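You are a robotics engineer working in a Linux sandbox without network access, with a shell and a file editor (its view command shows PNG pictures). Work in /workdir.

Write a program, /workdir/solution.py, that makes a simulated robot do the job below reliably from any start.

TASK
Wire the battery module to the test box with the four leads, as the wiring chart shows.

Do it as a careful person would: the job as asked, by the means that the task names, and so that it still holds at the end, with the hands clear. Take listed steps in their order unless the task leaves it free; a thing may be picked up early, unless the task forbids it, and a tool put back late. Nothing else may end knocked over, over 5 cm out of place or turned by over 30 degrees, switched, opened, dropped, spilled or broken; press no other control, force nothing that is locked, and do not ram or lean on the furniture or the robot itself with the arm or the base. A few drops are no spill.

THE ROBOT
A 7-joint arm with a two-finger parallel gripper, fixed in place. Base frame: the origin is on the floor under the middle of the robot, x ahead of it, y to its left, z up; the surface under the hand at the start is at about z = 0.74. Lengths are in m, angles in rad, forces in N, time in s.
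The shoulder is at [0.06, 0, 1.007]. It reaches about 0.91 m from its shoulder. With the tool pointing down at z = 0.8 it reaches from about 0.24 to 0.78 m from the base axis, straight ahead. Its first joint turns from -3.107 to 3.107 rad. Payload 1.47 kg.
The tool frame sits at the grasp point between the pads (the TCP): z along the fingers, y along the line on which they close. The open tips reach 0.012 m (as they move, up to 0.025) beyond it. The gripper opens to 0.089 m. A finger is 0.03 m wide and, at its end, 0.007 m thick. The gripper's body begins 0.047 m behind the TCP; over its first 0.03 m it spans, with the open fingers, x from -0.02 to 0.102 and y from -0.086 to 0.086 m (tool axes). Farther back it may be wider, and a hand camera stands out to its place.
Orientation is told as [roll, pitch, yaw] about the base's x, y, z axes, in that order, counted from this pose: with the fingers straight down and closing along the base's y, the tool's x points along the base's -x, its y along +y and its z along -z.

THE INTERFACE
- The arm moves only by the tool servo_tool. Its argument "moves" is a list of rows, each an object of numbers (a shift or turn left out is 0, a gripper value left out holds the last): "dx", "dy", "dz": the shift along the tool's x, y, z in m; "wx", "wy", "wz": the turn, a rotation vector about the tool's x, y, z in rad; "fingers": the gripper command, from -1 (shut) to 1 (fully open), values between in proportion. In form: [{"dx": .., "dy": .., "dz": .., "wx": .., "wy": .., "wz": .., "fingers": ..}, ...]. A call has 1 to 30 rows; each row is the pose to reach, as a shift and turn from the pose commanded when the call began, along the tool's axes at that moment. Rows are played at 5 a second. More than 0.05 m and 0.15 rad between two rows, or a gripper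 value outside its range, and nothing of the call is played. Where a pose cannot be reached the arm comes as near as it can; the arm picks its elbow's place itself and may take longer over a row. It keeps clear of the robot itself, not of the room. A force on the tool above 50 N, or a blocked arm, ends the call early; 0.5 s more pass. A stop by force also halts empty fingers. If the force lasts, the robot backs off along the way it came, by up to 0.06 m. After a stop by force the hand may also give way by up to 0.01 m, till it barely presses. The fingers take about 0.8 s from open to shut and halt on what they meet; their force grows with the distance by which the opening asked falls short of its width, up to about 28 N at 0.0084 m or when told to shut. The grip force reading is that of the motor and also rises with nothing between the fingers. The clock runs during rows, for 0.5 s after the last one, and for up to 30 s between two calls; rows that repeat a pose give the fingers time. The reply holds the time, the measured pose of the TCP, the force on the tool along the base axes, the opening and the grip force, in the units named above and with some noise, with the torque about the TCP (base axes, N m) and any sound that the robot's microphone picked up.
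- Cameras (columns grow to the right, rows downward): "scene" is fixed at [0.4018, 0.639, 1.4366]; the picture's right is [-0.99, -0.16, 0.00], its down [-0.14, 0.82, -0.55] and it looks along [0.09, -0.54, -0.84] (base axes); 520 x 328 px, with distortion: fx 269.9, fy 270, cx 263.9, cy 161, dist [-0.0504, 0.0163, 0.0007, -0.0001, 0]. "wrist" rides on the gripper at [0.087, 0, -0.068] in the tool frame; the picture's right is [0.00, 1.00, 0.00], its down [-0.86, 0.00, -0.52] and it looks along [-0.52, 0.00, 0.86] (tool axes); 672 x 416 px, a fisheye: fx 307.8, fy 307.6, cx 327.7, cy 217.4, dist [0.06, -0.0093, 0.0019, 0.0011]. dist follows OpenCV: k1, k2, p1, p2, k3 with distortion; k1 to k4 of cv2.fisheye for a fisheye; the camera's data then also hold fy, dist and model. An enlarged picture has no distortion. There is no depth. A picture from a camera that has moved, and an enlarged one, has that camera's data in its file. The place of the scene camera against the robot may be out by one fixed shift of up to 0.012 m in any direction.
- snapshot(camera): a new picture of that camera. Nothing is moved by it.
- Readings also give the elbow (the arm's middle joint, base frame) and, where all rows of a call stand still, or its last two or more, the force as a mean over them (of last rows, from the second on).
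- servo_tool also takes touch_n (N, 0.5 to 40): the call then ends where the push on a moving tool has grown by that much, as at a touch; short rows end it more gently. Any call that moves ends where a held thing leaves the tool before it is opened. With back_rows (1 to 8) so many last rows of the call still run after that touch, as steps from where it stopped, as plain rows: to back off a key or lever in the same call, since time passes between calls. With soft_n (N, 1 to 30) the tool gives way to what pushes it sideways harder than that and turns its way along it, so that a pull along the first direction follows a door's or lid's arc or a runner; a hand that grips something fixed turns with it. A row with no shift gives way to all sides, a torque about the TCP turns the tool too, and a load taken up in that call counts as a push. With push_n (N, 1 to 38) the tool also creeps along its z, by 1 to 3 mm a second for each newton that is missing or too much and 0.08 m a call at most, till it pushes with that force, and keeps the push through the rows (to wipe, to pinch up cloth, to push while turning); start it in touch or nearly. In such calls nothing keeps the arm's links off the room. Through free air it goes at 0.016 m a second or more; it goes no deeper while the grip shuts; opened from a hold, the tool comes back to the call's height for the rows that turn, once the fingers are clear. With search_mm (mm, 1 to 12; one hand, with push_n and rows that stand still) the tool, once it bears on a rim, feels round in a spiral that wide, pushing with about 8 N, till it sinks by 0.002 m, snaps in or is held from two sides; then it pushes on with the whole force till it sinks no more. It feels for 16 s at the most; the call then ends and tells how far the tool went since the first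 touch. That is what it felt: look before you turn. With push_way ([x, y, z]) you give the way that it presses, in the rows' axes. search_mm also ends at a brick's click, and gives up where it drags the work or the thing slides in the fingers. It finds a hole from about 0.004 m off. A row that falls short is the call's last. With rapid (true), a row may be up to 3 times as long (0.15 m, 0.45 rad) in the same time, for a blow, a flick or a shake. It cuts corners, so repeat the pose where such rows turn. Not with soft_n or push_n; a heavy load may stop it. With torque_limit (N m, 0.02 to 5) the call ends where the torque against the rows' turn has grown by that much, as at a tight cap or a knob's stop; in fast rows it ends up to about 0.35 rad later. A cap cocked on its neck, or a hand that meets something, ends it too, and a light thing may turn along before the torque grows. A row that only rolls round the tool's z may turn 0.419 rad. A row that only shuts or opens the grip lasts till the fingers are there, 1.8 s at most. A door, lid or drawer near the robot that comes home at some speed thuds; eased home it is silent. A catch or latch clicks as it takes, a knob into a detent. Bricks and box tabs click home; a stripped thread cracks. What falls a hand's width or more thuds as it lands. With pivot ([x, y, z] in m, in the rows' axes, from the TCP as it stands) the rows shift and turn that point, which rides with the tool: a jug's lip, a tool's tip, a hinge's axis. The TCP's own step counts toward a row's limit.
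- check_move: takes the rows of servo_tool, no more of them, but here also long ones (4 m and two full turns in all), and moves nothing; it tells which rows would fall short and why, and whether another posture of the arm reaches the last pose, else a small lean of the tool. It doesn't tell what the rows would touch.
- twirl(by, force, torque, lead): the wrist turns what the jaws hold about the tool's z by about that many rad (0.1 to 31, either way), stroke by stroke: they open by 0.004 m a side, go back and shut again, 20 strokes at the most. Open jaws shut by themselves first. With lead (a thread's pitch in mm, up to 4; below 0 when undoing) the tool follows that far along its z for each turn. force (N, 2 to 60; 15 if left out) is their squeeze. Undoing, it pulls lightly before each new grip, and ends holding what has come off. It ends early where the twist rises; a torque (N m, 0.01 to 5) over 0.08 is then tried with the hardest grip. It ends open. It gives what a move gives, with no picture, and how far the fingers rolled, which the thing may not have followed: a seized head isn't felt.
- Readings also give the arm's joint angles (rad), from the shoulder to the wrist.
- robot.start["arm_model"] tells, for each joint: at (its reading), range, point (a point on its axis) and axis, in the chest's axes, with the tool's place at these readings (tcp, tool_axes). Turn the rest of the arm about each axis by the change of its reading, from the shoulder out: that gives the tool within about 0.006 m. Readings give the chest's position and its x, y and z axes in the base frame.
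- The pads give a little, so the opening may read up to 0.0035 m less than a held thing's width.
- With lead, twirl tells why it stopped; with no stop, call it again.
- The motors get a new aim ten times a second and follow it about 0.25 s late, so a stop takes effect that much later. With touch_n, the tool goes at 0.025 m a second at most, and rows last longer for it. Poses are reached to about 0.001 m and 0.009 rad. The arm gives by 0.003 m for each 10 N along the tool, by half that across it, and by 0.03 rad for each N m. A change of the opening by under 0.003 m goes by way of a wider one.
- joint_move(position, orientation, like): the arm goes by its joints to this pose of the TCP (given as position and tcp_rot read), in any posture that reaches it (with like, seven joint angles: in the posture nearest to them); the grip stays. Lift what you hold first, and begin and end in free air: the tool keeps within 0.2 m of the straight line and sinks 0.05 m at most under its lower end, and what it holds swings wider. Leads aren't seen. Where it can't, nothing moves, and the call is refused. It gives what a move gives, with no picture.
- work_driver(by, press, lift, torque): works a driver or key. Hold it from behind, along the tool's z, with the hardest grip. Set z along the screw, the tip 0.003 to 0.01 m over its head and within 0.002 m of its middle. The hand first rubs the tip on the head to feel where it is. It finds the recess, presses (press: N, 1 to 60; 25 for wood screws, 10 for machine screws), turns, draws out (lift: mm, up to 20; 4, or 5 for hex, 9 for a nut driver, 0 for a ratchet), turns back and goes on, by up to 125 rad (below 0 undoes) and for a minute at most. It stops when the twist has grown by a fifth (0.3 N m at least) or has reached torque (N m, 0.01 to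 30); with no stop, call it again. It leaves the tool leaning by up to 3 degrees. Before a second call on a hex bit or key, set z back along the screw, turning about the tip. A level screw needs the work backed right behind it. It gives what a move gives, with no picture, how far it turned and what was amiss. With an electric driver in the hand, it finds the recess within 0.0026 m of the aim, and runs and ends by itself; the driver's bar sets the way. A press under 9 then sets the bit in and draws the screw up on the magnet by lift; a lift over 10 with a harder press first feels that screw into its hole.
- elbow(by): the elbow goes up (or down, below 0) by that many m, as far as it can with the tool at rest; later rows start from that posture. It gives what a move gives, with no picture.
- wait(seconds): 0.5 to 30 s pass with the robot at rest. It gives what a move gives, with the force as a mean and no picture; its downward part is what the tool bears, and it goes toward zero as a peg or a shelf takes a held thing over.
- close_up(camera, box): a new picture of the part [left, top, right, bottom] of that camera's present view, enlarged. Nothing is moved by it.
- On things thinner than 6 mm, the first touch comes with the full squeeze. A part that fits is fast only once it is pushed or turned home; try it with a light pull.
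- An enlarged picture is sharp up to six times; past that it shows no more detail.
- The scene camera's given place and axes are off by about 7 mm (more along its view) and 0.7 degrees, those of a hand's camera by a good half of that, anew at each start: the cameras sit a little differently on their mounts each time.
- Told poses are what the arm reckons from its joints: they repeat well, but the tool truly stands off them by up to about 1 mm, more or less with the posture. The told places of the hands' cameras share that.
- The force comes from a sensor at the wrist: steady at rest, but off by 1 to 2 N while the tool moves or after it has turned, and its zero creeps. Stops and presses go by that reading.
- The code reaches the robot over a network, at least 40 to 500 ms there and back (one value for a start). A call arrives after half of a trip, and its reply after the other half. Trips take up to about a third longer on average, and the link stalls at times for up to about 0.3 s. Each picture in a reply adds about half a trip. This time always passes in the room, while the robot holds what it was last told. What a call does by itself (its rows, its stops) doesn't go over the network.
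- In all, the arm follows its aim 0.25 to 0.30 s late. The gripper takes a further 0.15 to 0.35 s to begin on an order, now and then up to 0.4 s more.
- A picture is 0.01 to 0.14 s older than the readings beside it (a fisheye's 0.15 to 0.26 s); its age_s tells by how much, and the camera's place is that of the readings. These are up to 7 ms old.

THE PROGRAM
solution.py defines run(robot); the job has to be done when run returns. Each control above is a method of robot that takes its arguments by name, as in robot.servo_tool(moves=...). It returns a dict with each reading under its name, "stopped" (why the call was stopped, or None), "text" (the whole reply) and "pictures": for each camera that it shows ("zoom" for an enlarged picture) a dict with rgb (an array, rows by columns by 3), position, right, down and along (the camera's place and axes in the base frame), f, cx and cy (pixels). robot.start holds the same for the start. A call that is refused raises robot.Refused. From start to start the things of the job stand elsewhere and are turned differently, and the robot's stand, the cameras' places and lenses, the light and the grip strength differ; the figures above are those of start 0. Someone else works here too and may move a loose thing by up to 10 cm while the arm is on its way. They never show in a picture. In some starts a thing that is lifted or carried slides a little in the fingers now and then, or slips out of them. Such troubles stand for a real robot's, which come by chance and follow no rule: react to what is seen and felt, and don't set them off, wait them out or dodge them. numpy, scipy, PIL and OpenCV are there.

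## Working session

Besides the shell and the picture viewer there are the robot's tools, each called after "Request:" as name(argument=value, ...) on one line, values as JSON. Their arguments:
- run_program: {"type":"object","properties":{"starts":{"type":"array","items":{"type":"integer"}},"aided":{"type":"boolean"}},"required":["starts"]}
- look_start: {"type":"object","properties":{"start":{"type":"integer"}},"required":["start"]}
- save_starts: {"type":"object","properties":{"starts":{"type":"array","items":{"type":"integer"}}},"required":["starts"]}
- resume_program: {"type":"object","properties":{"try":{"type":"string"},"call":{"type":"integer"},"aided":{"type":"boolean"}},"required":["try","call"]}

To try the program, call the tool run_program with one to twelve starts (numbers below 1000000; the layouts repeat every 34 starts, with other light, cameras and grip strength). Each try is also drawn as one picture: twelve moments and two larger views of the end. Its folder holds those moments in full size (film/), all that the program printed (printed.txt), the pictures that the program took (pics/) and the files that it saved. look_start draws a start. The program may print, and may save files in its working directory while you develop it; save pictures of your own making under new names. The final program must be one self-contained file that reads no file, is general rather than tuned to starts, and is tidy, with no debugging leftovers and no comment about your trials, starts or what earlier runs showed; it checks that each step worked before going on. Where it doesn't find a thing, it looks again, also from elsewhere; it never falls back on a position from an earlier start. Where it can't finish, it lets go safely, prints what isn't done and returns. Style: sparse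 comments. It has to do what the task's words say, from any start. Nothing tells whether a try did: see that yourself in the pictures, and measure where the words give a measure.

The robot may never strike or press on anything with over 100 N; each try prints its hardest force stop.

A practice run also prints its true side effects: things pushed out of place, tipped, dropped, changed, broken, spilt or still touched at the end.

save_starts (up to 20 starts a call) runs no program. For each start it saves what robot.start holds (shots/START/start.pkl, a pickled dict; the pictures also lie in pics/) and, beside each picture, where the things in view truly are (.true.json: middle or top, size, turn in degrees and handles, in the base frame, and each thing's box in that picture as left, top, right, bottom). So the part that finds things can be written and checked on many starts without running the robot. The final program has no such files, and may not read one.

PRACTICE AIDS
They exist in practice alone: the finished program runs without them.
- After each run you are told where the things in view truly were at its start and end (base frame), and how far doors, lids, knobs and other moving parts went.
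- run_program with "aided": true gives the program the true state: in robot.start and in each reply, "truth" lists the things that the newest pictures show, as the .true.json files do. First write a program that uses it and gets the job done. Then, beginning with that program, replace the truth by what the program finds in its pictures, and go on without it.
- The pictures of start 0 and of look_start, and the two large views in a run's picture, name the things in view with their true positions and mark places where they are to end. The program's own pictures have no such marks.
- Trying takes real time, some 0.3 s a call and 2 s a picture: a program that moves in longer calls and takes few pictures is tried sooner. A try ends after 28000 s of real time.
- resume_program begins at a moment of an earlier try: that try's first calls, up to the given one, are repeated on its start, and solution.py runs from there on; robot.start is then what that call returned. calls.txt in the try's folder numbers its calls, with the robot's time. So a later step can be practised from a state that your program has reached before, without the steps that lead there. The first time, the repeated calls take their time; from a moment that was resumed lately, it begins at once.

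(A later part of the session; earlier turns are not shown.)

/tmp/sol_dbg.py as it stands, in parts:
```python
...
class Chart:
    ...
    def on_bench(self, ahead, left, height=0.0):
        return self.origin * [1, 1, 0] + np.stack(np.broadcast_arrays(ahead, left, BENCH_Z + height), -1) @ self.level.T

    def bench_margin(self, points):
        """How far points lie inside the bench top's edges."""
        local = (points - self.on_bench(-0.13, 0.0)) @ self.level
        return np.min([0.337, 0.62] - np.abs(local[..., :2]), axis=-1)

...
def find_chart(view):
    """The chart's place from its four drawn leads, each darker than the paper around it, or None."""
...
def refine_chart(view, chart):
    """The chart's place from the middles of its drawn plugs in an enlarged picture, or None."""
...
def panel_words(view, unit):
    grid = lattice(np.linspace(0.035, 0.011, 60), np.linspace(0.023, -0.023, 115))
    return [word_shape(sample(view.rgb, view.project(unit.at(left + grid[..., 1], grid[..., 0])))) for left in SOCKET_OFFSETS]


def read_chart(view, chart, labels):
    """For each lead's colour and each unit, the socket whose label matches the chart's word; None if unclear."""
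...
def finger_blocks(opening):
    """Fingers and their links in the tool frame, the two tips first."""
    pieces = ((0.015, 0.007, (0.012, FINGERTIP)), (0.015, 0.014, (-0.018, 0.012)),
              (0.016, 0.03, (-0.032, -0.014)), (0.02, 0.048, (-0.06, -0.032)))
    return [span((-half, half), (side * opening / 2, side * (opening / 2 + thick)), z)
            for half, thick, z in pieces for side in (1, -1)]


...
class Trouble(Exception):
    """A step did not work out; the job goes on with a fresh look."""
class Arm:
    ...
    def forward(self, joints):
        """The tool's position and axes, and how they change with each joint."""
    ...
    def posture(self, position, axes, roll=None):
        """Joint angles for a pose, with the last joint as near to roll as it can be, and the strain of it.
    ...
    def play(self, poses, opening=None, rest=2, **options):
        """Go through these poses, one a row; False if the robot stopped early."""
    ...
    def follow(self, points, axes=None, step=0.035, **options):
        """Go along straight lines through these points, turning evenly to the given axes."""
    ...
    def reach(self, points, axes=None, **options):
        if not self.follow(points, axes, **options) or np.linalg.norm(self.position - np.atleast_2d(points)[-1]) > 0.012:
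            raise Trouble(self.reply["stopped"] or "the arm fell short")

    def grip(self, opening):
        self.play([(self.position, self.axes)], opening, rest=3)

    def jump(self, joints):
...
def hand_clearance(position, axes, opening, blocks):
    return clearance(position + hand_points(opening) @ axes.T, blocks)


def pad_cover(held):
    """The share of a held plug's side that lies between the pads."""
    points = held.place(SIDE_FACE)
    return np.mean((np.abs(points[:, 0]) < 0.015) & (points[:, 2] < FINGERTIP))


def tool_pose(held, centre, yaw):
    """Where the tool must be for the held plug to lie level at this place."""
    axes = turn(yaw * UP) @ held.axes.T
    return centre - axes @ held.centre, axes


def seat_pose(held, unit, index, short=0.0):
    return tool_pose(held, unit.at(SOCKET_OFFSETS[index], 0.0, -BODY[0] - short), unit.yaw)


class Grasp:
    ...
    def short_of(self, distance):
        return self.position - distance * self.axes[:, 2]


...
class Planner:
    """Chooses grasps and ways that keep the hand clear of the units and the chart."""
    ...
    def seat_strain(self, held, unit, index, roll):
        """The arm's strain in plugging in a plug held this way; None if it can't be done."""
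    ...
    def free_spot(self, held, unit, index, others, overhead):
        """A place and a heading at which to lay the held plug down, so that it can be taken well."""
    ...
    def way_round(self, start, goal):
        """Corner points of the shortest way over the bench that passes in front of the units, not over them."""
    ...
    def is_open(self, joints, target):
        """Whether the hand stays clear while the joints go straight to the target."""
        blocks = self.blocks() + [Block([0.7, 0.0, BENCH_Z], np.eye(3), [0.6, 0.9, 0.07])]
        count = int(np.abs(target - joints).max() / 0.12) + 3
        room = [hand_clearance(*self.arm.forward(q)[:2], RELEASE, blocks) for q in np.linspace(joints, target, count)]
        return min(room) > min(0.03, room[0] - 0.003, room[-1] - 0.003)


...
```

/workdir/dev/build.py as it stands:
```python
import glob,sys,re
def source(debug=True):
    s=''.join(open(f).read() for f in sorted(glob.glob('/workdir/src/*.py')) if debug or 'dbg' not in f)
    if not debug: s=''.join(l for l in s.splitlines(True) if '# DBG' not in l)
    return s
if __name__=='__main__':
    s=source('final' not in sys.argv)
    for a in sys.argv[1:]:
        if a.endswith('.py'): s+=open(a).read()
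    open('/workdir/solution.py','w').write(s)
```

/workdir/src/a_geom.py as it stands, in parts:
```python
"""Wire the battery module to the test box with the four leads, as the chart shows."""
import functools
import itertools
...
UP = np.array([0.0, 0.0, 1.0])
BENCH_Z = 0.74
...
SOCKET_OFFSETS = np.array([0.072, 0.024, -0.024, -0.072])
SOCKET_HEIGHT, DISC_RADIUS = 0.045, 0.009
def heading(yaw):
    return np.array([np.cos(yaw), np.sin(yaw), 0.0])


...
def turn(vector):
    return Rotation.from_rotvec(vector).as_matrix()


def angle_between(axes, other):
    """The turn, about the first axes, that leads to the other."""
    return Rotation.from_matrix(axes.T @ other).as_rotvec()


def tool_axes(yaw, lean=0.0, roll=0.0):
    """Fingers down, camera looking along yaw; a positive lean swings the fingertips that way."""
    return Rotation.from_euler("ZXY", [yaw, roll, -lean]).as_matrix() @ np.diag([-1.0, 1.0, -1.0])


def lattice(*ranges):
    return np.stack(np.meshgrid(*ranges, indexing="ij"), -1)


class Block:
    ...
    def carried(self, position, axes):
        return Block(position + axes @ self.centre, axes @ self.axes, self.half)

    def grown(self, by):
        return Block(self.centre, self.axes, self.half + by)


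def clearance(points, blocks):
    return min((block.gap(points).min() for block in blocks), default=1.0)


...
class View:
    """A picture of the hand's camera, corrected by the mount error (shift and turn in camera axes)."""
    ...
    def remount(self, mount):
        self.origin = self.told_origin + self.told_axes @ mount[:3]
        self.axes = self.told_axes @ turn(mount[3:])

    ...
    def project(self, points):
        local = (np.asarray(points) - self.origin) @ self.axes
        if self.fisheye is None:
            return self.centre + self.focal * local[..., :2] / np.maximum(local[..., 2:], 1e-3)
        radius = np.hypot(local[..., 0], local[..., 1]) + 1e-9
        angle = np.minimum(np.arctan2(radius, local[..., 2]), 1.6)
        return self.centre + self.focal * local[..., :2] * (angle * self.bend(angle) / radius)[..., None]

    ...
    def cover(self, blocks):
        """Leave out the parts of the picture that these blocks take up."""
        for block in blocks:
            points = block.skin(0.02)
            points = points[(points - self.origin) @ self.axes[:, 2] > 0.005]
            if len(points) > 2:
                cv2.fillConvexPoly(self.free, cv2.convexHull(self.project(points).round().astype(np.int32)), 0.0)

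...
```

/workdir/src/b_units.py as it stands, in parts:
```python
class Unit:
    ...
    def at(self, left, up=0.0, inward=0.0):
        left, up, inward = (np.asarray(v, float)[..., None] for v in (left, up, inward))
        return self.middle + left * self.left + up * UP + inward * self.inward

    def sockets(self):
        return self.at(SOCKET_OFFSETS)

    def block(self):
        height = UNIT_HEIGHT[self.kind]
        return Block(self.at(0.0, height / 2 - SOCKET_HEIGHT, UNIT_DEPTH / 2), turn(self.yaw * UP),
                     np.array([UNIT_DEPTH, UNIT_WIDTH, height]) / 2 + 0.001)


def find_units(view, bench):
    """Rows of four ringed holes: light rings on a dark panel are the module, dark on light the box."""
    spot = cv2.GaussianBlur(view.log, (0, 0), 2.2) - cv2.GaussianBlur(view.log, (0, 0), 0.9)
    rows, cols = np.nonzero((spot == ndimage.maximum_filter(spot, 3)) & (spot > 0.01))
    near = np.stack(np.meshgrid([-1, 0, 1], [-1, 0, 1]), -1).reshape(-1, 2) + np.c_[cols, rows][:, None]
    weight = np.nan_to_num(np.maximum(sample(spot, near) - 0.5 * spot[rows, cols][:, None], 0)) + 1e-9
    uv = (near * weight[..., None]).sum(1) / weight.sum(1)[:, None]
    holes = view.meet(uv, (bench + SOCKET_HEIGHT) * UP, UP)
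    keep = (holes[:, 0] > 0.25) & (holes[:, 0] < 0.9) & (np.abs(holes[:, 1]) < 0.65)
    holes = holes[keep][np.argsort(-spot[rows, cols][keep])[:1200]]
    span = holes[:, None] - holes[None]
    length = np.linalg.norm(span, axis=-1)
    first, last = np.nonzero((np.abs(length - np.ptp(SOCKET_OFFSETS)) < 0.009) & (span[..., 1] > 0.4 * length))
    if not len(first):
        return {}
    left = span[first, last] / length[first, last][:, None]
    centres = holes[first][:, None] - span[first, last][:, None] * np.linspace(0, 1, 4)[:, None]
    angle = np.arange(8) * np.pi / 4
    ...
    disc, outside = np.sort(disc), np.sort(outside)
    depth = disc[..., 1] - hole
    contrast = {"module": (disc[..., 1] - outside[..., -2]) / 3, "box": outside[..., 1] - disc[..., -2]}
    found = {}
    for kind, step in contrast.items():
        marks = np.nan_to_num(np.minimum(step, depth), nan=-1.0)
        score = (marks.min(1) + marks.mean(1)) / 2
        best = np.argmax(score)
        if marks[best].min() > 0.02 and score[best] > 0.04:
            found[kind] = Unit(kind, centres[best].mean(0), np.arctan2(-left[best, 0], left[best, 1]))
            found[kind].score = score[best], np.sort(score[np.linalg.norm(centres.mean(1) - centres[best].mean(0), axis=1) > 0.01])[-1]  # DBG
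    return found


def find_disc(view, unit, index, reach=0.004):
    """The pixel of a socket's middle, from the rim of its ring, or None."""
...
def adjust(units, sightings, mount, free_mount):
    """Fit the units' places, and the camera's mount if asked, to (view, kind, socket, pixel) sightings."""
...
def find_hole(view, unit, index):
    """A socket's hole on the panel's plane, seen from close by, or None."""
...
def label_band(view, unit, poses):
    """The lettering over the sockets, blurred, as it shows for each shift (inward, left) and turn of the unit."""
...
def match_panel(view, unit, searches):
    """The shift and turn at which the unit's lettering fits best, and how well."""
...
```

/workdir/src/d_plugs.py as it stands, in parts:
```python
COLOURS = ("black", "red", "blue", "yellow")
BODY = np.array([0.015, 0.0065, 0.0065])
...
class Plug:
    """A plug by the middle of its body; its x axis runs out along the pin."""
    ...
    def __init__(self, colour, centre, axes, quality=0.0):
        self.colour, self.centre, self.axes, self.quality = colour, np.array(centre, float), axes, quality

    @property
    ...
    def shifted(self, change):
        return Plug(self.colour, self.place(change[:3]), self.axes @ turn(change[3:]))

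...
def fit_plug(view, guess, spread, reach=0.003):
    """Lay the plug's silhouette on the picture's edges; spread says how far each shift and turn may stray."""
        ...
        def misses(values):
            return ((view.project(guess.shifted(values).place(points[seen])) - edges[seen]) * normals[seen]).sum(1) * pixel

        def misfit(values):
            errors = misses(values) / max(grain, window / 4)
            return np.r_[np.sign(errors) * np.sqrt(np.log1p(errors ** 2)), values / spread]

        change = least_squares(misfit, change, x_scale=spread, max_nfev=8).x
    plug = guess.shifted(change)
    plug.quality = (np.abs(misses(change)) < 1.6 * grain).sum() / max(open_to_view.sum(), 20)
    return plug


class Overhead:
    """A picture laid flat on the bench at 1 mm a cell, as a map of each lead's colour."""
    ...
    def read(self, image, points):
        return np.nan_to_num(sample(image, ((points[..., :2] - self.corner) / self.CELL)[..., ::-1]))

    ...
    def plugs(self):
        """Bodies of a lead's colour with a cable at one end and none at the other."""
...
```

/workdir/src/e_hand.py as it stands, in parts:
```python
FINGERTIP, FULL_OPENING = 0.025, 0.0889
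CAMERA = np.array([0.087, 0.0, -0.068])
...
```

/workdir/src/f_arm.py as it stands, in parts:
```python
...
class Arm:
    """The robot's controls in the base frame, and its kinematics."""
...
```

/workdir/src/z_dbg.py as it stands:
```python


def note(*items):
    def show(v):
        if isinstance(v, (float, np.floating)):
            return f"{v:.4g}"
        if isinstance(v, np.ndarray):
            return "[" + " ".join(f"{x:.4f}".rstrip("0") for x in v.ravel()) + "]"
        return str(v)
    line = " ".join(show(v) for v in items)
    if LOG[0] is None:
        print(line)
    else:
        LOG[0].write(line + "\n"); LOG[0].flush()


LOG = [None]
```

View /workdir/dev/img/o.png

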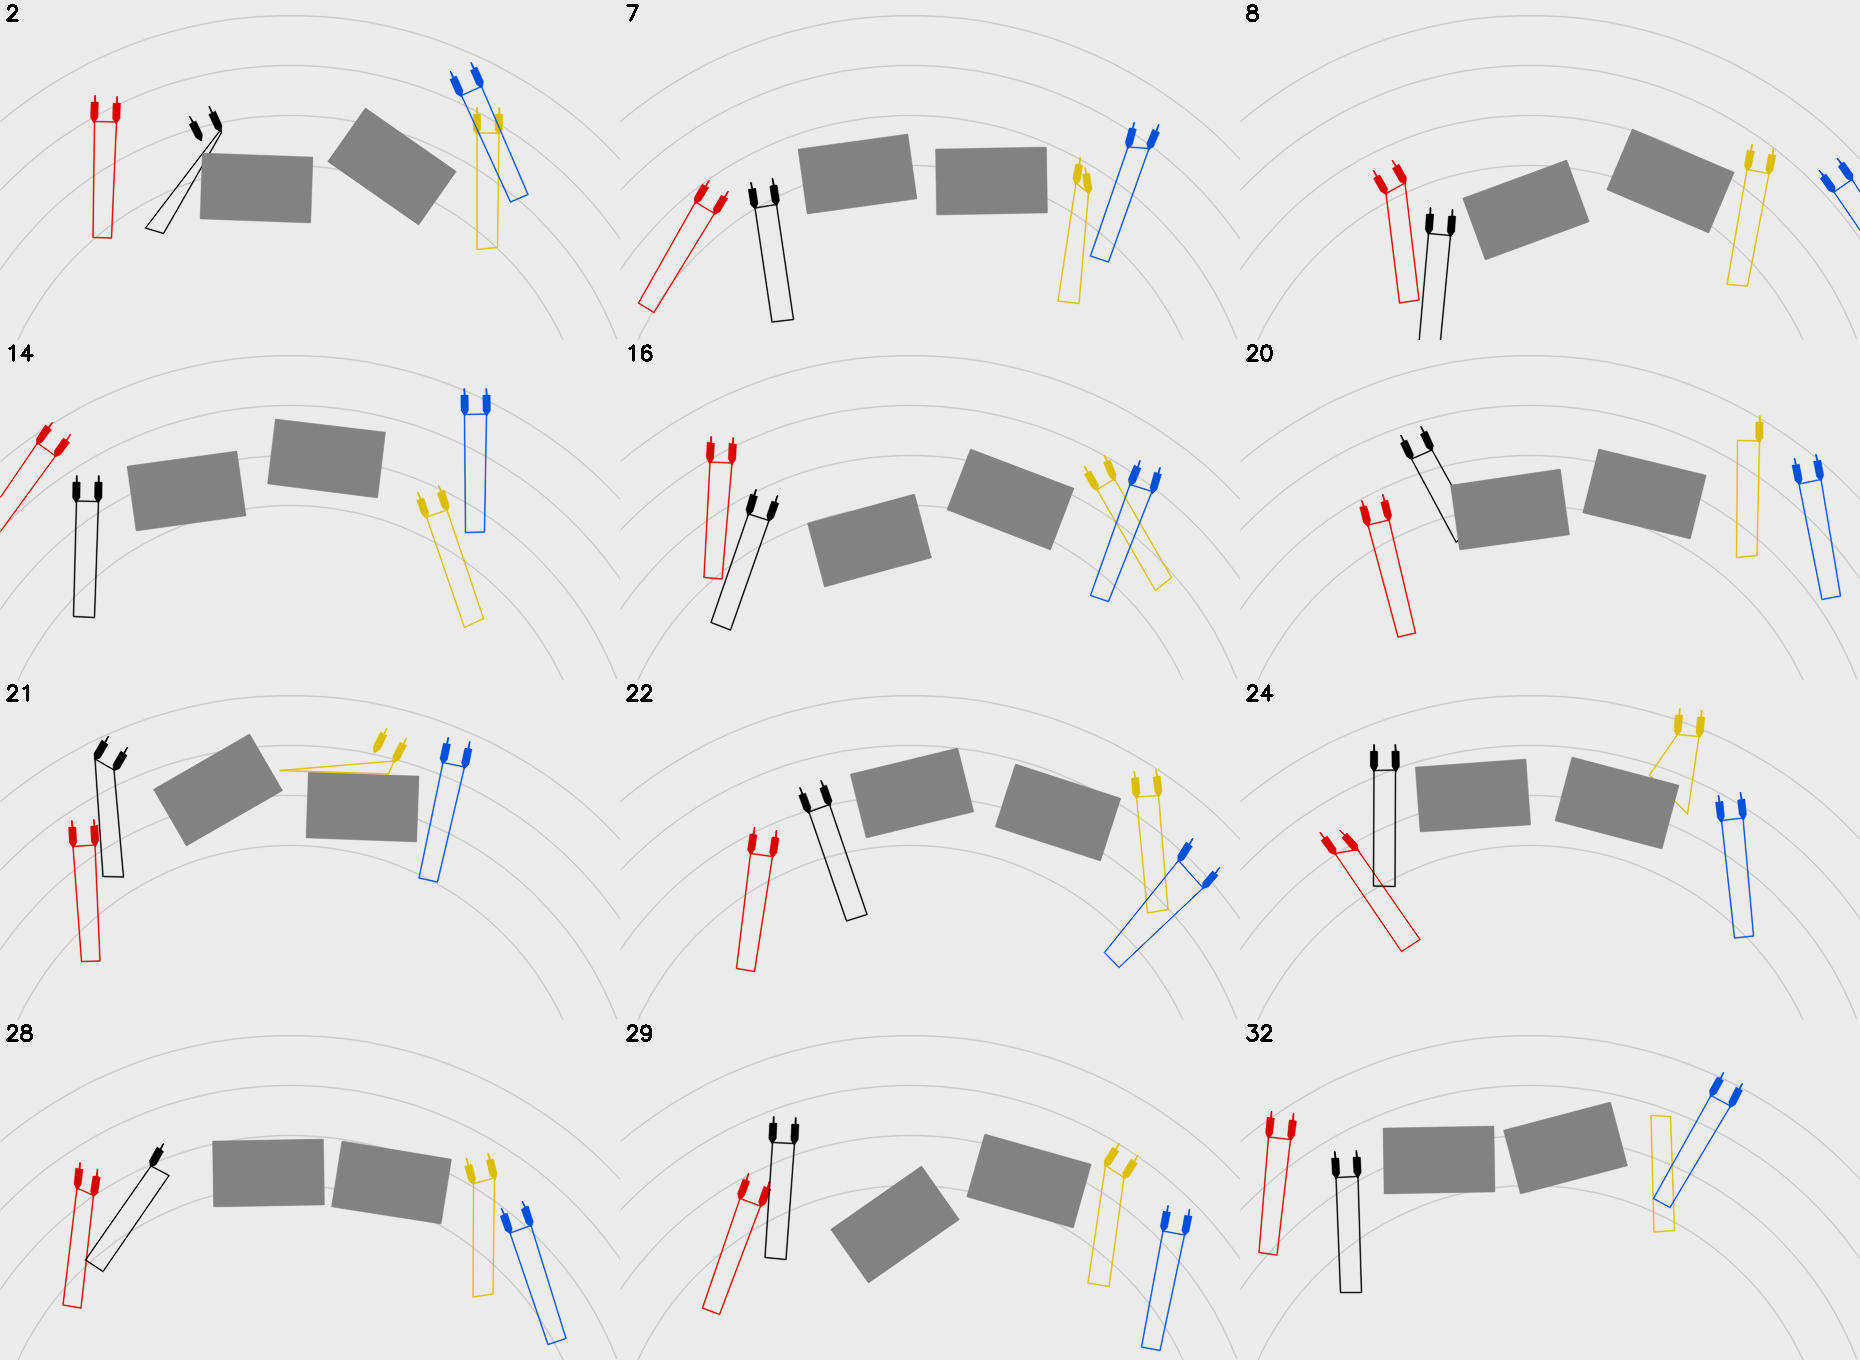

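```bash
cd /workdir && cat > src/h_job.py <<'E'


KINDS = ("module", "box")
LYING = np.array([0.004, 0.004, 0.003, 0.05, 0.05, 0.2])
IN_HAND = np.array([0.005, 0.002, 0.003, 0.02, 0.12, 0.02])
PLUGGED = np.array([0.006, 0.002, 0.002, 0.3, 0.03, 0.05])

# Where the camera looks down from: ahead of and left of the chart, height, then the tool's yaw and lean.
LOOKOUTS = [(-0.25, 0.41, 0.36, -1.57, -0.35), (-0.14, 0.0, 0.41, 3.14, -0.45), (-0.25, -0.41, 0.36, 1.57, -0.35),
            (-0.4, 0.0, 0.33, 0.15, -0.3), (-0.17, 0.24, 0.33, 2.6, -0.45), (-0.17, -0.24, 0.33, -2.6, -0.45),
            (-0.38, 0.25, 0.3, -0.3, -0.3), (-0.38, -0.25, 0.3, 0.3, -0.3)]


class Job:
    def __init__(self, robot):
        self.robot, self.arm = robot, Arm(robot)
        self.planner = Planner(self.arm)
        self.units, self.mount = self.planner.units, np.zeros(6)
        self.lens = View(robot.start["pictures"]["wrist"])
        self.lens_pose = self.arm.position, self.arm.axes
        self.wiring, self.plugged, self.loose, self.ghosts = {}, set(), [], []
        self.overhead, self.failures = None, collections.Counter()

    def view(self, points=None):
        """The hand camera's picture, enlarged around the points if there are any."""
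        if points is None:
            picture = self.robot.snapshot(camera="wrist")["pictures"]["wrist"]
        else:
            local = (np.reshape(points, (-1, 3)) - self.arm.position) @ self.arm.axes
            flat = self.lens.project(self.lens_pose[0] + local @ self.lens_pose[1].T)
            size = np.minimum(np.maximum(np.ptp(flat, axis=0), 100), self.lens.size)
            low = np.clip((flat.min(0) + flat.max(0) - size) / 2, 0, self.lens.size - size)
            picture = self.robot.close_up(camera="wrist", box=[int(v) for v in (*low, *(low + size))])["pictures"]["zoom"]
        record(self)  # DBG
        return View(picture, self.mount)

    def hand_blocks(self):
        return [block.carried(self.arm.position, self.arm.axes).grown(0.002) for block in finger_blocks(self.arm.opening)]

    def travel(self, joints):
        """Bring the empty hand to a posture, by way of higher and nearer ones if need be."""
        def raised(posture):
            position, axes, _ = self.arm.forward(posture)
            place = np.r_[position[:2] * min(1.0, 0.5 / np.linalg.norm(position[:2])), 1.05]
            found = self.arm.posture(place, tool_axes(np.arctan2(-axes[1, 0], -axes[0, 0])), posture[6])
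            return found[0] if found else np.array([posture[0], -0.1, 0.0, 1.9, 0.0, 1.15, posture[6]])

        first, last = raised(self.arm.joints), raised(joints)
        for stops in ([], [last], [first], [first, last]):
            way = [self.arm.joints, *stops, joints]
            if len(stops) == 2 or all(self.planner.is_open(a, b) for a, b in zip(way, way[1:])):
                if all(self.arm.jump(stop) for stop in way[1:]):
                    return
                first = raised(self.arm.joints)
        raise Trouble("no way to the next pose")

    def look_from(self, camera, yaw, lean):
        """Put the camera at this place, or as near it as the arm reaches with room to spare."""
        axes = tool_axes(yaw, lean)
        for nearer in np.arange(0.0, 0.25, 0.02):
            position = camera - axes @ CAMERA - nearer * heading(np.arctan2(camera[1], camera[0]))
            options = [found for roll in (2.0, -2.0) if (found := self.arm.posture(position, axes, roll))]
            if options and hand_clearance(position, axes, RELEASE, self.planner.blocks()) > 0.03:
                self.travel(min(options, key=lambda found: 20 * found[1] + abs(found[0][6] - self.arm.joints[6]))[0])
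                self.arm.play([(self.arm.position, self.arm.axes)], 0.002, rest=2)
                return
        raise Trouble("the view can't be reached")

    def locate_chart(self):
        side = np.sign(self.arm.joints[6])
        for left, height in ((0.0, 1.17), (0.12, 1.12), (-0.12, 1.12)):
            self.look_from(np.array([0.33, left - 0.03, height]), 0.2 * side, 0.75)
            view = self.view()
            view.cover(self.hand_blocks())
            chart = find_chart(view)
            if chart:
                view = self.view(chart.at([-0.23, 0.23, 0.23, -0.23], [-0.05, -0.05, 0.2, 0.2]))
                chart = refine_chart(view, chart)
            if chart:
                self.planner.chart = chart
                yield view

    def locate_units(self):
        chart, side = self.planner.chart, np.sign(self.arm.joints[6])
        for left, ahead, height in ((0.0, -0.56, 0.29), (0.12, -0.5, 0.22), (-0.12, -0.5, 0.22), (0.0, -0.5, 0.33)):
            camera = chart.on_bench(ahead, left, height)
            camera[0] = max(camera[0], 0.25)
            self.look_from(camera, np.arctan2(camera[1], camera[0]) + 0.2 * side, 0.45)
            for kind, unit in find_units(self.view(), chart).items():
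                self.units.setdefault(kind, unit)
            if len(self.units) == 2:
                return
        raise Trouble("the module and the test box were not both found")

    def measure_units(self):
        """Look at each socket row from several sides. This places the units and the camera on its mount."""
        sightings, faces = [], {}
        for kind in KINDS if self.arm.joints[6] < 0 else KINDS[::-1]:
            unit, side = self.units[kind], 1 if kind == "box" else -1
            for k, (yaw, lean, slope) in enumerate(((0.1, 0.45, 0.62), (0.0, 0.0, 1.0), (0.75, 0.15, 0.9), (0.4, 0.3, 0.75))):
                if k == 3 and sum(s[1] == kind for s in sightings) >= 10:
                    break
                yaw = unit.yaw + side * yaw
                self.look_from(unit.middle + 0.22 * (np.sin(slope) * UP - np.cos(slope) * heading(yaw)), yaw, lean)
                view = self.view(unit.at([-0.105, 0.105] * 2, [-0.02, -0.02, 0.04, 0.04]))
                faces.setdefault(kind, view)
                pixels = [find_disc(view, unit, index, 0.004 if k else 0.012) for index in range(4)]
                fresh = [(view, kind, index, pixel) for index, pixel in enumerate(pixels) if pixel is not None]
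                if len(fresh) > 2:
                    adjust([unit], fresh, self.mount, False)
                sightings += fresh
            if sum(s[1] == kind for s in sightings) < 6:
                self.units.pop(kind)
                raise Trouble(f"the sockets of the {kind} are unclear")
        self.mount, error = adjust(list(self.units.values()), sightings, self.mount, True)
        note("mount", self.mount, error, len(sightings), *[(k, u.block().centre.round(4), round(np.degrees(u.yaw) - 90, 1)) for k, u in self.units.items()])  # DBG
        if error > 0.0012:
            self.mount = np.zeros(6)
            self.units.clear()
            raise Trouble("the views of the sockets disagree")
        for kind, unit in self.units.items():
            faces[kind].remount(self.mount)
            unit.face = label_band(faces[kind], unit, np.zeros((1, 3)))[0]
        return {kind: panel_words(faces[kind], unit) for kind, unit in self.units.items()}

    def study(self):
        """Find the chart and the units, and read which lead goes where."""
        labels = None
        for view in self.locate_chart():
            if labels is None:
                self.locate_units()
                labels = self.measure_units()
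                if any(word is None for words in labels.values() for word in words):
                    raise Trouble("the labels are unclear")
            view.remount(self.mount)
            self.planner.chart = refine_chart(view, self.planner.chart) or self.planner.chart
            self.wiring = read_chart(view, self.planner.chart, labels) or {}
            note("wiring", self.wiring)  # DBG
            if self.wiring:
                return
        raise Trouble("the chart could not be read")

    def seat(self, colour, kind):
        unit = self.units[kind]
        return Plug(colour, unit.at(SOCKET_OFFSETS[self.wiring[colour, kind]], 0.0, -BODY[0]), turn(unit.yaw * UP))

    def scan(self, points=None):
        """Find the loose plugs in a new picture and remember them."""
        view = self.view(points)
        seats = [self.seat(*key).block() for key in self.plugged]
        view.cover(self.hand_blocks() + [block.grown(0.002) for block in self.planner.blocks() + seats])
        self.overhead = Overhead(view, self.planner.chart)
        found = [plug for plug in self.overhead.plugs() if all(np.linalg.norm(plug.centre - ghost) > 0.01 for ghost in self.ghosts)]
        for plug in found:
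            same = [old for old in self.loose if old.colour == plug.colour and np.linalg.norm(old.centre - plug.centre) < 0.012]
            if all(plug.blur < 1.5 * old.blur for old in same):
                self.loose = [old for old in self.loose if old not in same] + [plug]
        note("scan", *[f"{p.colour}{p.centre.round(3)} {np.degrees(p.yaw):.0f} s{p.score:.1f} q{p.quality:.2f};" for p in found])  # DBG
        return found

    def survey(self, lookouts, until=lambda: False):
        for ahead, left, height, yaw, lean in lookouts:
            with contextlib.suppress(Trouble):
                self.look_from(self.planner.chart.on_bench(ahead, left, height), yaw, lean)
                self.scan()
            if until():
                return

    def open_ends(self, colour):
        return [kind for kind in KINDS if (colour, kind) not in self.plugged]

    def plan(self, plug, kind, others, overhead=None):
        return self.planner.grasp(plug, self.units[kind], self.wiring[plug.colour, kind], others, overhead)

    def pick(self, grasp, kind):
        """Take a plug after a close look at it; the grasp that was made."""
        arm, plug = self.arm, grasp.plug
        self.travel(grasp.joints)
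        for _ in range(3):
            arm.reach(grasp.short_of(HOVER), grasp.axes, opening=grasp.opening, rest=0)
            camera = grasp.short_of(LOOK) + grasp.axes @ CAMERA
            if clearance(np.linspace(camera, plug.place([-0.03, 0, 0]), 40), self.planner.blocks()) > 0.008:
                self.descend(grasp.short_of(LOOK))
            self.loose = [other for other in self.loose if other is not plug]
            seen = self.scan(plug.place(lattice([-0.05, 0.04], [-0.04, 0.04], [0.0])))
            match = [new for new in seen if new.colour == plug.colour and np.linalg.norm(new.centre - plug.centre) < 0.02]
            if not match:
                arm.reach(grasp.short_of(HOVER))
                self.ghosts.append(plug.centre)
                self.scan()
                raise Trouble(f"the {plug.colour} plug is not where it was seen")
            plug = min(match, key=lambda new: np.linalg.norm(new.centre - plug.centre))
            plug.centre = fit_plug(self.overhead.view, plug, LYING, 0.0015).centre
            better = self.plan(plug, kind, seen, self.overhead)
            note("grasp", plug.centre, np.degrees(plug.yaw), better and (better.args, round(better.cost, 2), better.direct))  # DBG
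            if better and np.linalg.norm(angle_between(grasp.axes, better.axes)) < 0.2 and abs(better.joints[6] - grasp.joints[6]) < 1:
                break
            arm.reach(grasp.short_of(HOVER))
            if not better:
                raise Trouble(f"there is no room to take the {plug.colour} plug")
            grasp = better
            self.travel(grasp.joints)
        else:
            raise Trouble(f"no steady view of the {plug.colour} plug")
        grasp = better
        arm.reach(grasp.short_of(LOOK if arm.position[2] < grasp.short_of(LOOK + 0.03)[2] else HOVER), grasp.axes, opening=grasp.opening, rest=0)
        self.descend(grasp.short_of(0.02))
        miss = np.clip(grasp.short_of(0.02) - arm.position, -0.002, 0.002)
        arm.follow(grasp.position + miss, step=0.003, touch_n=4)
        held = Plug(plug.colour, (plug.centre - arm.position) @ arm.axes * [1, 0, 1], grasp.held.axes)
        self.loose = [other for other in self.loose if other is not plug]
        if pad_cover(held) > 0.22:
            arm.grip(0.0)
        if not self.holds_plug():
            arm.grip(grasp.opening)
            arm.reach(grasp.short_of(HOVER))
            self.scan()
            raise Trouble(f"the {plug.colour} plug was missed")
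        arm.reach(grasp.short_of(LOOK + 0.01), step=0.02, rest=0)
        return held

    def holds_plug(self):
        return 0.0105 < self.arm.opening < 0.0148

    def descend(self, position, axes=None):
        self.arm.reach(position, axes, step=0.005, touch_n=7, rest=1)

    def carry(self, held, centre, yaw):
        """Bring the held plug, low over the bench, to a place above centre."""
        arm, blocks = self.arm, self.planner.blocks()
        start = held.carried(arm.position, arm.axes).centre
        way = self.planner.way_round(start, centre)
        rotation = angle_between(arm.axes, tool_pose(held, centre, yaw)[1])
        for height in (0.085, 0.115, 0.15):
            points = np.vstack([start, way * [1, 1, 0] + (BENCH_Z + height) * UP])
            run = np.r_[0.0, np.cumsum(np.linalg.norm(np.diff(points, axis=0), axis=1) + 1e-9)]
            count = int(max(run[-1] / 0.022, np.linalg.norm(rotation) / 0.1)) + 1
            poses = []
            for share in np.arange(1, count + 1) / count:
                axes = arm.axes @ turn(share * rotation)
                poses.append((np.array([np.interp(share * run[-1], run, c) for c in points.T]) - axes @ held.centre, axes))
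            room = [hand_clearance(*pose, 0.013, blocks) for pose in [(arm.position, arm.axes)] + poses]
            if min(room) > min(0.012, room[0] - 0.002):
                break
        if not arm.play(poses) or not self.holds_plug():
            raise Trouble(f"the {held.colour} plug was lost on the way")

    def measure_held(self, held, extra=()):
        """Where the plug really sits between the pads, and the picture that tells."""
        arm = self.arm
        guess = held.carried(arm.position, arm.axes)
        view = self.view(np.vstack([guess.place(lattice([-0.03, 0.035], [-0.015, 0.015], [0.0])).reshape(-1, 3), *extra]))
        fits = [fit_plug(view, guess.shifted([slid, 0, 0, 0, 0, 0]), IN_HAND) for slid in (0.0, -0.006, 0.006)]
        best = max(fits, key=lambda fit: fit.quality + 0.04 * (fit is fits[0]))
        change = np.r_[(best.centre - guess.centre) @ guess.axes, angle_between(guess.axes, best.axes)]  # DBG
        note("held", held.colour, held.centre, "change", change, [round(f.quality, 2) for f in fits])  # DBG
        record_held(held)  # DBG
        return (best.carried(-arm.position @ arm.axes, arm.axes.T) if best.quality > 0.35 else held), view

    def confirm_unit(self, unit):
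        """Check by its lettering that a unit still stands where it did, else find it anew; True if it had moved."""
        view = self.view()
        view.cover(self.hand_blocks())
        pose, fit = match_panel(view, unit, [(0.006, 0.002, 0.03, 0.03)])
        note("panel", unit.kind, pose, fit)  # DBG
        if fit > 0.75 and np.abs(pose[:2]).max() < 0.005:
            return False
        pose, fit = match_panel(view, unit, [(0.12, 0.004, 0.48, 0.06), (0.004, 0.001, 0.06, 0.01)])
        note("panel moved", unit.kind, pose, fit)  # DBG
        if fit < 0.7:
            raise Trouble(f"the {unit.kind} is not in sight")
        unit.middle, unit.yaw = unit.at(pose[1], 0.0, pose[0]), unit.yaw + pose[2]
        return True

    def insert(self, held, kind):
        arm, unit, index = self.arm, self.units[kind], self.wiring[held.colour, kind]
        self.carry(held, unit.at(SOCKET_OFFSETS[index], 0.0, -0.09), unit.yaw)
        if self.confirm_unit(unit):
            self.carry(held, unit.at(SOCKET_OFFSETS[index], 0.0, -0.09), unit.yaw)
        self.descend(*seat_pose(held, unit, index, 0.07))
        held, _ = self.measure_held(held)
        if self.planner.seat_strain(held, unit, index, arm.joints[6]) is None:
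            return self.lay_down(held, kind)
        for _ in range(3):
            arm.reach(*seat_pose(held, unit, index, 0.026), step=0.012)
            held, view = self.measure_held(held, [unit.at(SOCKET_OFFSETS[index], [-0.014, 0.014])])
            hole = find_hole(view, unit, index)
            if hole is None or not self.holds_plug():
                raise Trouble(f"the socket for the {held.colour} lead is not in sight")
            offset = hole - unit.sockets()[index]
            position, axes = seat_pose(held, unit, index)
            position = position + offset
            note("hole", offset @ unit.left, offset[2], "target", position)  # DBG
            arm.reach(position - 0.019 * unit.inward, axes, step=0.005)
            arm.reach(position - 0.018 * unit.inward, axes, rest=1)
            arm.follow(position + 0.003 * unit.inward, step=0.002, touch_n=10, rest=0)
            note("in", (position - arm.position) @ turn(unit.yaw * UP))  # DBG
            clicked = "heard" in arm.reply
            if not clicked:
                feel = {"search_mm": 4} if (position - arm.position) @ unit.inward > 0.008 else {}
                arm.play([(arm.position, arm.axes)], rest=5, push_n=18, push_way=(unit.inward @ arm.axes).tolist(), **feel)
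                note("pushed", feel, (position - arm.position) @ turn(unit.yaw * UP))  # DBG
                clicked = "heard" in arm.reply
            if clicked or (position - arm.position) @ unit.inward < 0.002:
                self.let_go()
                self.plugged.add((held.colour, kind))
                return
            arm.reach(arm.position - 0.012 * unit.inward, step=0.004)
        raise Trouble(f"the {held.colour} plug would not go in")

    def let_go(self):
        arm = self.arm
        arm.follow(arm.position + np.clip(0.0002 * np.array(arm.reply["force"]), -0.003, 0.003), rest=0)
        arm.grip(RELEASE)
        arm.follow(arm.position - 0.02 * arm.axes[:, 2], step=0.01, rest=0)
        arm.follow(arm.position - (BENCH_Z + 0.165 - arm.position[2]) * arm.axes[:, 2], rest=0)

    def lay_down(self, held, kind):
        """Put the held plug on a free part of the bench."""
        arm = self.arm
        found = self.planner.free_spot(held, self.units[kind], self.wiring[held.colour, kind], self.loose, self.overhead)
        note("lay", found)  # DBG
        if found:
            self.carry(held, *found)
        centre = held.carried(arm.position, arm.axes).centre
        arm.follow(arm.position + (BENCH_Z + BODY[2] + 0.0005 - centre[2]) * UP, step=0.005, touch_n=4, rest=0)
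        self.let_go()
        self.scan()

    def recover(self):
        """After any trouble: put down what is held, and draw the hand back."""
        arm = self.arm
        if 0.002 < arm.opening and arm.reply["grasp_force"] > 8:
            tip = arm.position + FINGERTIP * arm.axes[:, 2]
            if clearance(tip, self.planner.blocks()) < 0.06:
                arm.follow(arm.position + 0.05 * arm.axes[:, 0] * [1, 1, 0], step=0.005, touch_n=10)
            arm.follow(arm.position + (BENCH_Z + 0.004 - tip[2]) * UP, step=0.005, touch_n=4)
            self.let_go()
            self.scan()
        elif arm.position[2] < BENCH_Z + 0.14:
            arm.follow(arm.position - (BENCH_Z + 0.165 - arm.position[2]) * arm.axes[:, 2], step=0.02)
            self.scan()

    def choose(self):
        """The next plug to take and its unit. Short links go first, so that the long ones come to lie over them."""
        def spread(colour):
            return np.linalg.norm(self.seat(colour, "module").centre - self.seat(colour, "box").centre)

        best = None
        colours = sorted((colour for colour in COLOURS if self.open_ends(colour)), key=lambda c: (len(self.open_ends(c)), spread(c)))
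        for rank, colour in enumerate(colours):
            if best and best[0] < 0.7 * rank:
                break
            for plug in [plug for plug in self.loose if plug.colour == colour]:
                kind = min(self.open_ends(colour), key=lambda kind: np.linalg.norm(self.units[kind].middle - plug.centre))
                grasp = self.plan(plug, kind, self.loose)
                if grasp:
                    cost = grasp.cost + 0.7 * rank + 0.4 * self.failures[colour]
                    best = (cost, grasp, kind) if best is None or cost < best[0] else best
        return best and best[1:]

    def check(self):
        """Look at every plug in its socket, and strike off those that are not home."""
        for kind in KINDS if self.arm.joints[6] < 0 else KINDS[::-1]:
            unit = self.units[kind]
            self.look_from(unit.at(0.0, 0.22, -0.05), unit.yaw + (0.3 if kind == "box" else -0.3), -0.1)
            view = self.view(unit.at([-0.1, 0.1] * 2, 0.0, [-0.05, -0.05, 0.0, 0.0]))
            for colour in COLOURS:
                seat = self.seat(colour, kind)
                fit = fit_plug(view, seat, PLUGGED)
                note("check", colour, kind, (fit.centre - seat.centre) @ seat.axes, fit.quality)  # DBG

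    def step(self):
        if not self.wiring:
            self.study()
            self.survey(LOOKOUTS[:3] if self.arm.joints[6] < 0 else LOOKOUTS[2::-1])
        choice = self.choose()
        if not choice:
            self.ghosts.clear()
            self.survey(LOOKOUTS, until=self.choose)
            choice = self.choose()
        if not choice:
            raise Trouble("no plug can be taken")
        grasp, kind = choice
        colour = grasp.plug.colour
        note("CHOICE", colour, kind, grasp.plug.centre, grasp.args, grasp.cost, grasp.direct)  # DBG
        self.failures[colour] += 1
        held = self.pick(grasp, kind)
        if self.planner.seat_strain(held, self.units[kind], self.wiring[colour, kind], self.arm.joints[6]) is None:
            self.lay_down(held, kind)
        else:
            self.insert(held, kind)
        self.failures[colour] = 0


def run(robot):
    begin()  # DBG
    job = Job(robot)
    for _ in range(14):
        try:
            if len(job.plugged) < 8:
                job.step()
            else:
                job.check()
                break
        except Trouble as trouble:
            note("TROUBLE", trouble)  # DBG
            print(trouble)  # DBG
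            if "no plug can" in str(trouble): break  # DBG
            job.recover()
    print(len(job.plugged), "plugged")
E
cat >> src/z_dbg.py <<'E'
RECORDS = []


def begin():
    LOG[0] = open("log.txt", "w")


def record(job):
    import pickle
    RECORDS.append(dict(mount=job.mount.copy(), position=job.arm.position, axes=job.arm.axes, opening=job.arm.opening,
                        units={k: (u.middle.copy(), u.yaw) for k, u in job.units.items()},
                        chart=job.planner.chart and job.planner.chart.origin.copy(), plugged=set(job.plugged), wiring=dict(job.wiring)))
    note("PIC", len(RECORDS) - 1)
    pickle.dump(RECORDS, open("records.pkl", "wb"))


def record_held(held):
    RECORDS[-1]["held"] = held.colour, held.centre, held.axes
E
python3 - <<'E'
s=open('/workdir/src/a_geom.py').read()
s=s.replace("import functools","import collections\nimport contextlib\nimport functools")
open('/workdir/src/a_geom.py','w').write(s)
s=open('/workdir/src/b_units.py').read()
s=s.replace("def find_units(view, bench):","def find_units(view, chart):").replace("(bench + SOCKET_HEIGHT)","(BENCH_Z + SOCKET_HEIGHT)")
s=s.replace("keep = (holes[:, 0] > 0.25) & (holes[:, 0] < 0.9) & (np.abs(holes[:, 1]) < 0.65)","keep = (chart.bench_margin(holes) > 0.03) & (holes[:, 0] < chart.origin[0] - 0.1)")
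s=s.replace("[:1200]]","[:700]]")
s=s.replace("if marks[best].min() > 0.02 and score[best] > 0.04:","note(\"unit\", kind, score[best], marks[best].min(), centres[best].mean(0))  # DBG\n        if marks[best].min() > 0.02 and score[best] > {\"module\": 0.24, \"box\": 0.06}[kind]:")
s=''.join(l for l in s.splitlines(True) if 'found[kind].score' not in l)
open('/workdir/src/b_units.py','w').write(s)
s=open('/workdir/src/d_plugs.py').read()
s=s.replace("    plug = guess.shifted(change)\n","    plug = guess.shifted(change)\n    plug.blur = pixel\n")
s=s.replace("self.colour, self.centre, self.axes, self.quality = colour, np.array(centre, float), axes, quality","self.colour, self.centre, self.axes, self.quality = colour, np.array(centre, float), axes, quality\n        self.blur = 1.0")
open('/workdir/src/d_plugs.py','w').write(s)
E
python3 dev/build.py && python3 -c "import solution"
```

```text
(no output)
```

Request:
run_program(starts=[5], aided=true)

```text
start 5: the program ran to its end; ended at 687 s after 286 calls; force stops 0; side effects: none; picture: runs/011_start5/film.png
truly, at the start (base frame, m): red test lead middle [0.481, 0.468, 0.742]; red test plug middle [0.627, 0.42, 0.746], turned -117.0 degrees; red test plug middle [0.607, 0.381, 0.746], turned -117.0 degrees; black test lead middle [0.601, 0.354, 0.742]; black test plug middle [0.739, 0.336, 0.746], turned -112.0 degrees; yellow test lead middle [0.417, -0.347, 0.741]; yellow test plug middle [0.567, -0.313, 0.746], turned -85.0 degrees; yellow test plug middle [0.57, -0.357, 0.746], turned -85.0 degrees; blue test lead middle [0.536, -0.39, 0.742]; blue test plug middle [0.69, -0.396, 0.746], turned -127.0 degrees; blue test plug middle [0.664, -0.431, 0.746], turned -127.0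 degrees; battery module middle [0.599, 0.126, 0.784], turned -78.0 degrees; test box middle [0.624, -0.126, 0.798], turned -93.0 degrees
truly, at the end (base frame, m): red test lead middle [0.33, 0.112, 0.69]; red test plug middle [0.444, 0.104, 0.747], turned -91.0 degrees; red test plug middle [0.466, 0.124, 0.748], turned -79.0 degrees; black test lead middle [0.602, 0.355, 0.742]; black test plug middle [0.756, 0.377, 0.746], turned -114.0 degrees; black test plug middle [0.739, 0.336, 0.746], turned -112.0 degrees; yellow test lead middle [0.39, -0.283, 0.731]; yellow test plug middle [0.455, -0.113, 0.748], turned -48.0 degrees; yellow test plug middle [0.569, -0.352, 0.747], turned -97.0 degrees; blue test lead middle [0.397, -0.089, 0.736]; blue test plug middle [0.45, 0.071, 0.747], turned -89.0 degrees; blue test plug middle [0.542, -0.193, 0.785], turned -94.0 degrees; battery module middle [0.599, 0.126, 0.784], turned -78.0 degrees; test box middle [0.624, -0.126, 0.798], turned -93.0 degrees
the chart could not be read
there is no room to take the black plug
the module is not in sight
the module is not in sight
there is no room to take the black plug
the module is not in sight
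the module is not in sight
the module is not in sight
the module is not in sight
the module is not in sight
the box is not in sight
the module is not in sight
1 plugged
```

```bash
cd /workdir && grep -v '^  \.' runs/011_start5/log.txt | cut -c1-230 | head -90
```

```text
PIC 0
chart [0.832 -0.006 -0.] 0.9749
PIC 1
chart fit [0.8461 -0.0041 0.0083 -0.0058] 8 0.737
PIC 2
unit module 0.4859 0.4745 [0.5306 0.1071 0.785]
unit box 0.2446 0.2363 [0.5547 -0.124 0.785]
PIC 3
PIC 4
PIC 5
PIC 6
PIC 7
PIC 8
mount [0.0015 0.0005 -0.0038 -0.0021 0.0017 0.0015] 0.000111 24 ('module', array([0.5991, 0.1257, 0.784 ]), np.float64(-78.1)) ('box', array([ 0.6237, -0.126 ,  0.7974]), np.float64(-93.0))
chart fit [0.8428 -0.001 0.0047 -0.0026] 8 0.4312
order (2, 3, 0, 1) -3.688 -1.853
order (2, 0, 3, 1) 0.7175 0.9356
order (3, 0, 1, 2) 1.34 1.348
wiring {}
PIC 9
chart [0.836 -0.002 0.025] 1.044
PIC 10
chart fit [0.8438 -0.0007 0.0081 -0.0021] 8 0.4444
chart fit [0.8437 -0.0008 0.0086 -0.0022] 8 0.5695
order (2, 3, 0, 1) -3.985 -2.069
order (2, 0, 3, 1) 0.8157 0.9899
wiring {}
PIC 11
chart [0.834 -0.002 -0.025] 1.018
PIC 12
chart fit [0.8437 0.0002 0.0042 -0.0034] 8 0.4744
chart fit [0.8432 0.0002 0.0028 -0.0032] 8 0.3963
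order (2, 3, 0, 1) -3.404 -1.688
order (2, 3, 0, 1) 1.38 1.425
wiring {}
TROUBLE the chart could not be read
PIC 13
chart [0.836 -0.002 -0.] 1.119
PIC 14
chart fit [0.8438 -0.0008 0.0132 -0.0026] 8 0.6593
PIC 15
unit module 0.4935 0.4767 [0.5318 0.1107 0.785]
unit box 0.2542 0.2476 [0.5572 -0.1233 0.785]
PIC 16
PIC 17
PIC 18
PIC 19
PIC 20
PIC 21
mount [0.0017 0.0002 -0.004 -0.0018 0.0015 0.0008] 0.000133 24 ('module', array([0.5985, 0.1257, 0.7841]), np.float64(-78.1)) ('box', array([ 0.6233, -0.1258,  0.7973]), np.float64(-93.0))
chart fit [0.844 -0.0009 0.0156 -0.0029] 8 0.7787
order (2, 3, 0, 1) -3.36 -1.638
order (2, 0, 3, 1) 0.5394 0.8554
order (3, 2, 1, 0) 0.7838 1.111
wiring {('black', 'module'): 3, ('red', 'module'): 1, ('blue', 'module'): 2, ('yellow', 'module'): 0, ('black', 'box'): 1, ('red', 'box'): 0, ('blue', 'box'): 3, ('yellow', 'box'): 2}
PIC 22
scan black[0.752 0.38  0.746] -21 s2.6 q0.91; black[0.736 0.339 0.746] -21 s2.4 q0.91; red[0.605 0.382 0.746] -27 s2.8 q0.94; red[0.624 0.422 0.746] -27 s2.8 q0.99;
PIC 23
scan black[0.754 0.378 0.746] -15 s2.6 q0.91; black[0.737 0.337 0.746] -16 s2.5 q0.84; red[0.604 0.38  0.746] -28 s2.5 q0.88; red[0.623 0.42  0.746] -28 s2.5 q0.85; blue[ 0.691 -0.397  0.746] -41 s2.7 q1.00; blue[ 0.665 -0.432  0.
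PIC 24
scan blue[ 0.688 -0.398  0.746] -36 s2.8 q1.00; blue[ 0.662 -0.433  0.746] -37 s2.8 q0.99; yellow[ 0.567 -0.361  0.746] 6 s2.4 q1.00; yellow[ 0.564 -0.316  0.746] 5 s2.3 q0.91;
CHOICE black module [0.7372 0.3369 0.7457] (0.0, 0.15, 0.0, 0.008, 0.024, 0.0) 0.3419 True
PIC 25
scan black[0.744 0.334 0.746] -22 s2.5 q0.57;
grasp [0.7419 0.3347 0.74] -21.66 None
TROUBLE there is no room to take the black plug
CHOICE red module [0.6048 0.3825 0.7462] (0.0, 0.15, 0.0, 0.008, 0.024, 0.0) 0.06876 True
PIC 26
scan red[0.606 0.38  0.745] -27 s2.8 q0.92;
grasp [0.6069 0.3797 0.7437] -26.61 ((0.0, 0.05, 0.0, 0.008, 0.02, 0.002), np.float64(0.75), True)
PIC 27
panel module [-0.006 -0.006 -0.03] 0
panel moved module [-0.059 0.024 0.19] 0.5705
TROUBLE the module is not in sight
PIC 28
scan red[0.438 0.111 0.745] -22 s2.8 q0.97;
CHOICE red module [0.6238 0.4222 0.7457] (0.0, 0.15, 0.0, 0.008, 0.024, 0.0) 0.09104 True
PIC 29
scan red[0.622 0.417 0.744] 21 s2.8 q0.96;
grasp [0.6227 0.4161 0.7426] 21.07 ((0.0, 0.15, 0.0, 0.008, 0.024, 0.0), np.float64(0.28), True)
PIC 30
scan red[0.621 0.418 0.745] 21 s2.8 q0.91;
grasp [0.6215 0.4184 0.7435] 21.08 ((0.0, 0.05, 0.0, 0.008, 0.02, 0.002), np.float64(0.53), True)
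PIC 31
panel module [-0.006 -0.006 -0.03] 0
panel moved module [-0.062 0.025 0.19] 0.5855
TROUBLE the module is not in sight
PIC 32
scan red[0.442 0.103 0.747] -1 s2.8 q0.90; red[0.464 0.123 0.744] 12 s2.8 q0.94;
CHOICE black module [0.7536 0.3776 0.7458] (0.0, 0.26, 0.15, 0.004, 0.02, 0.002) 1.141 True
```

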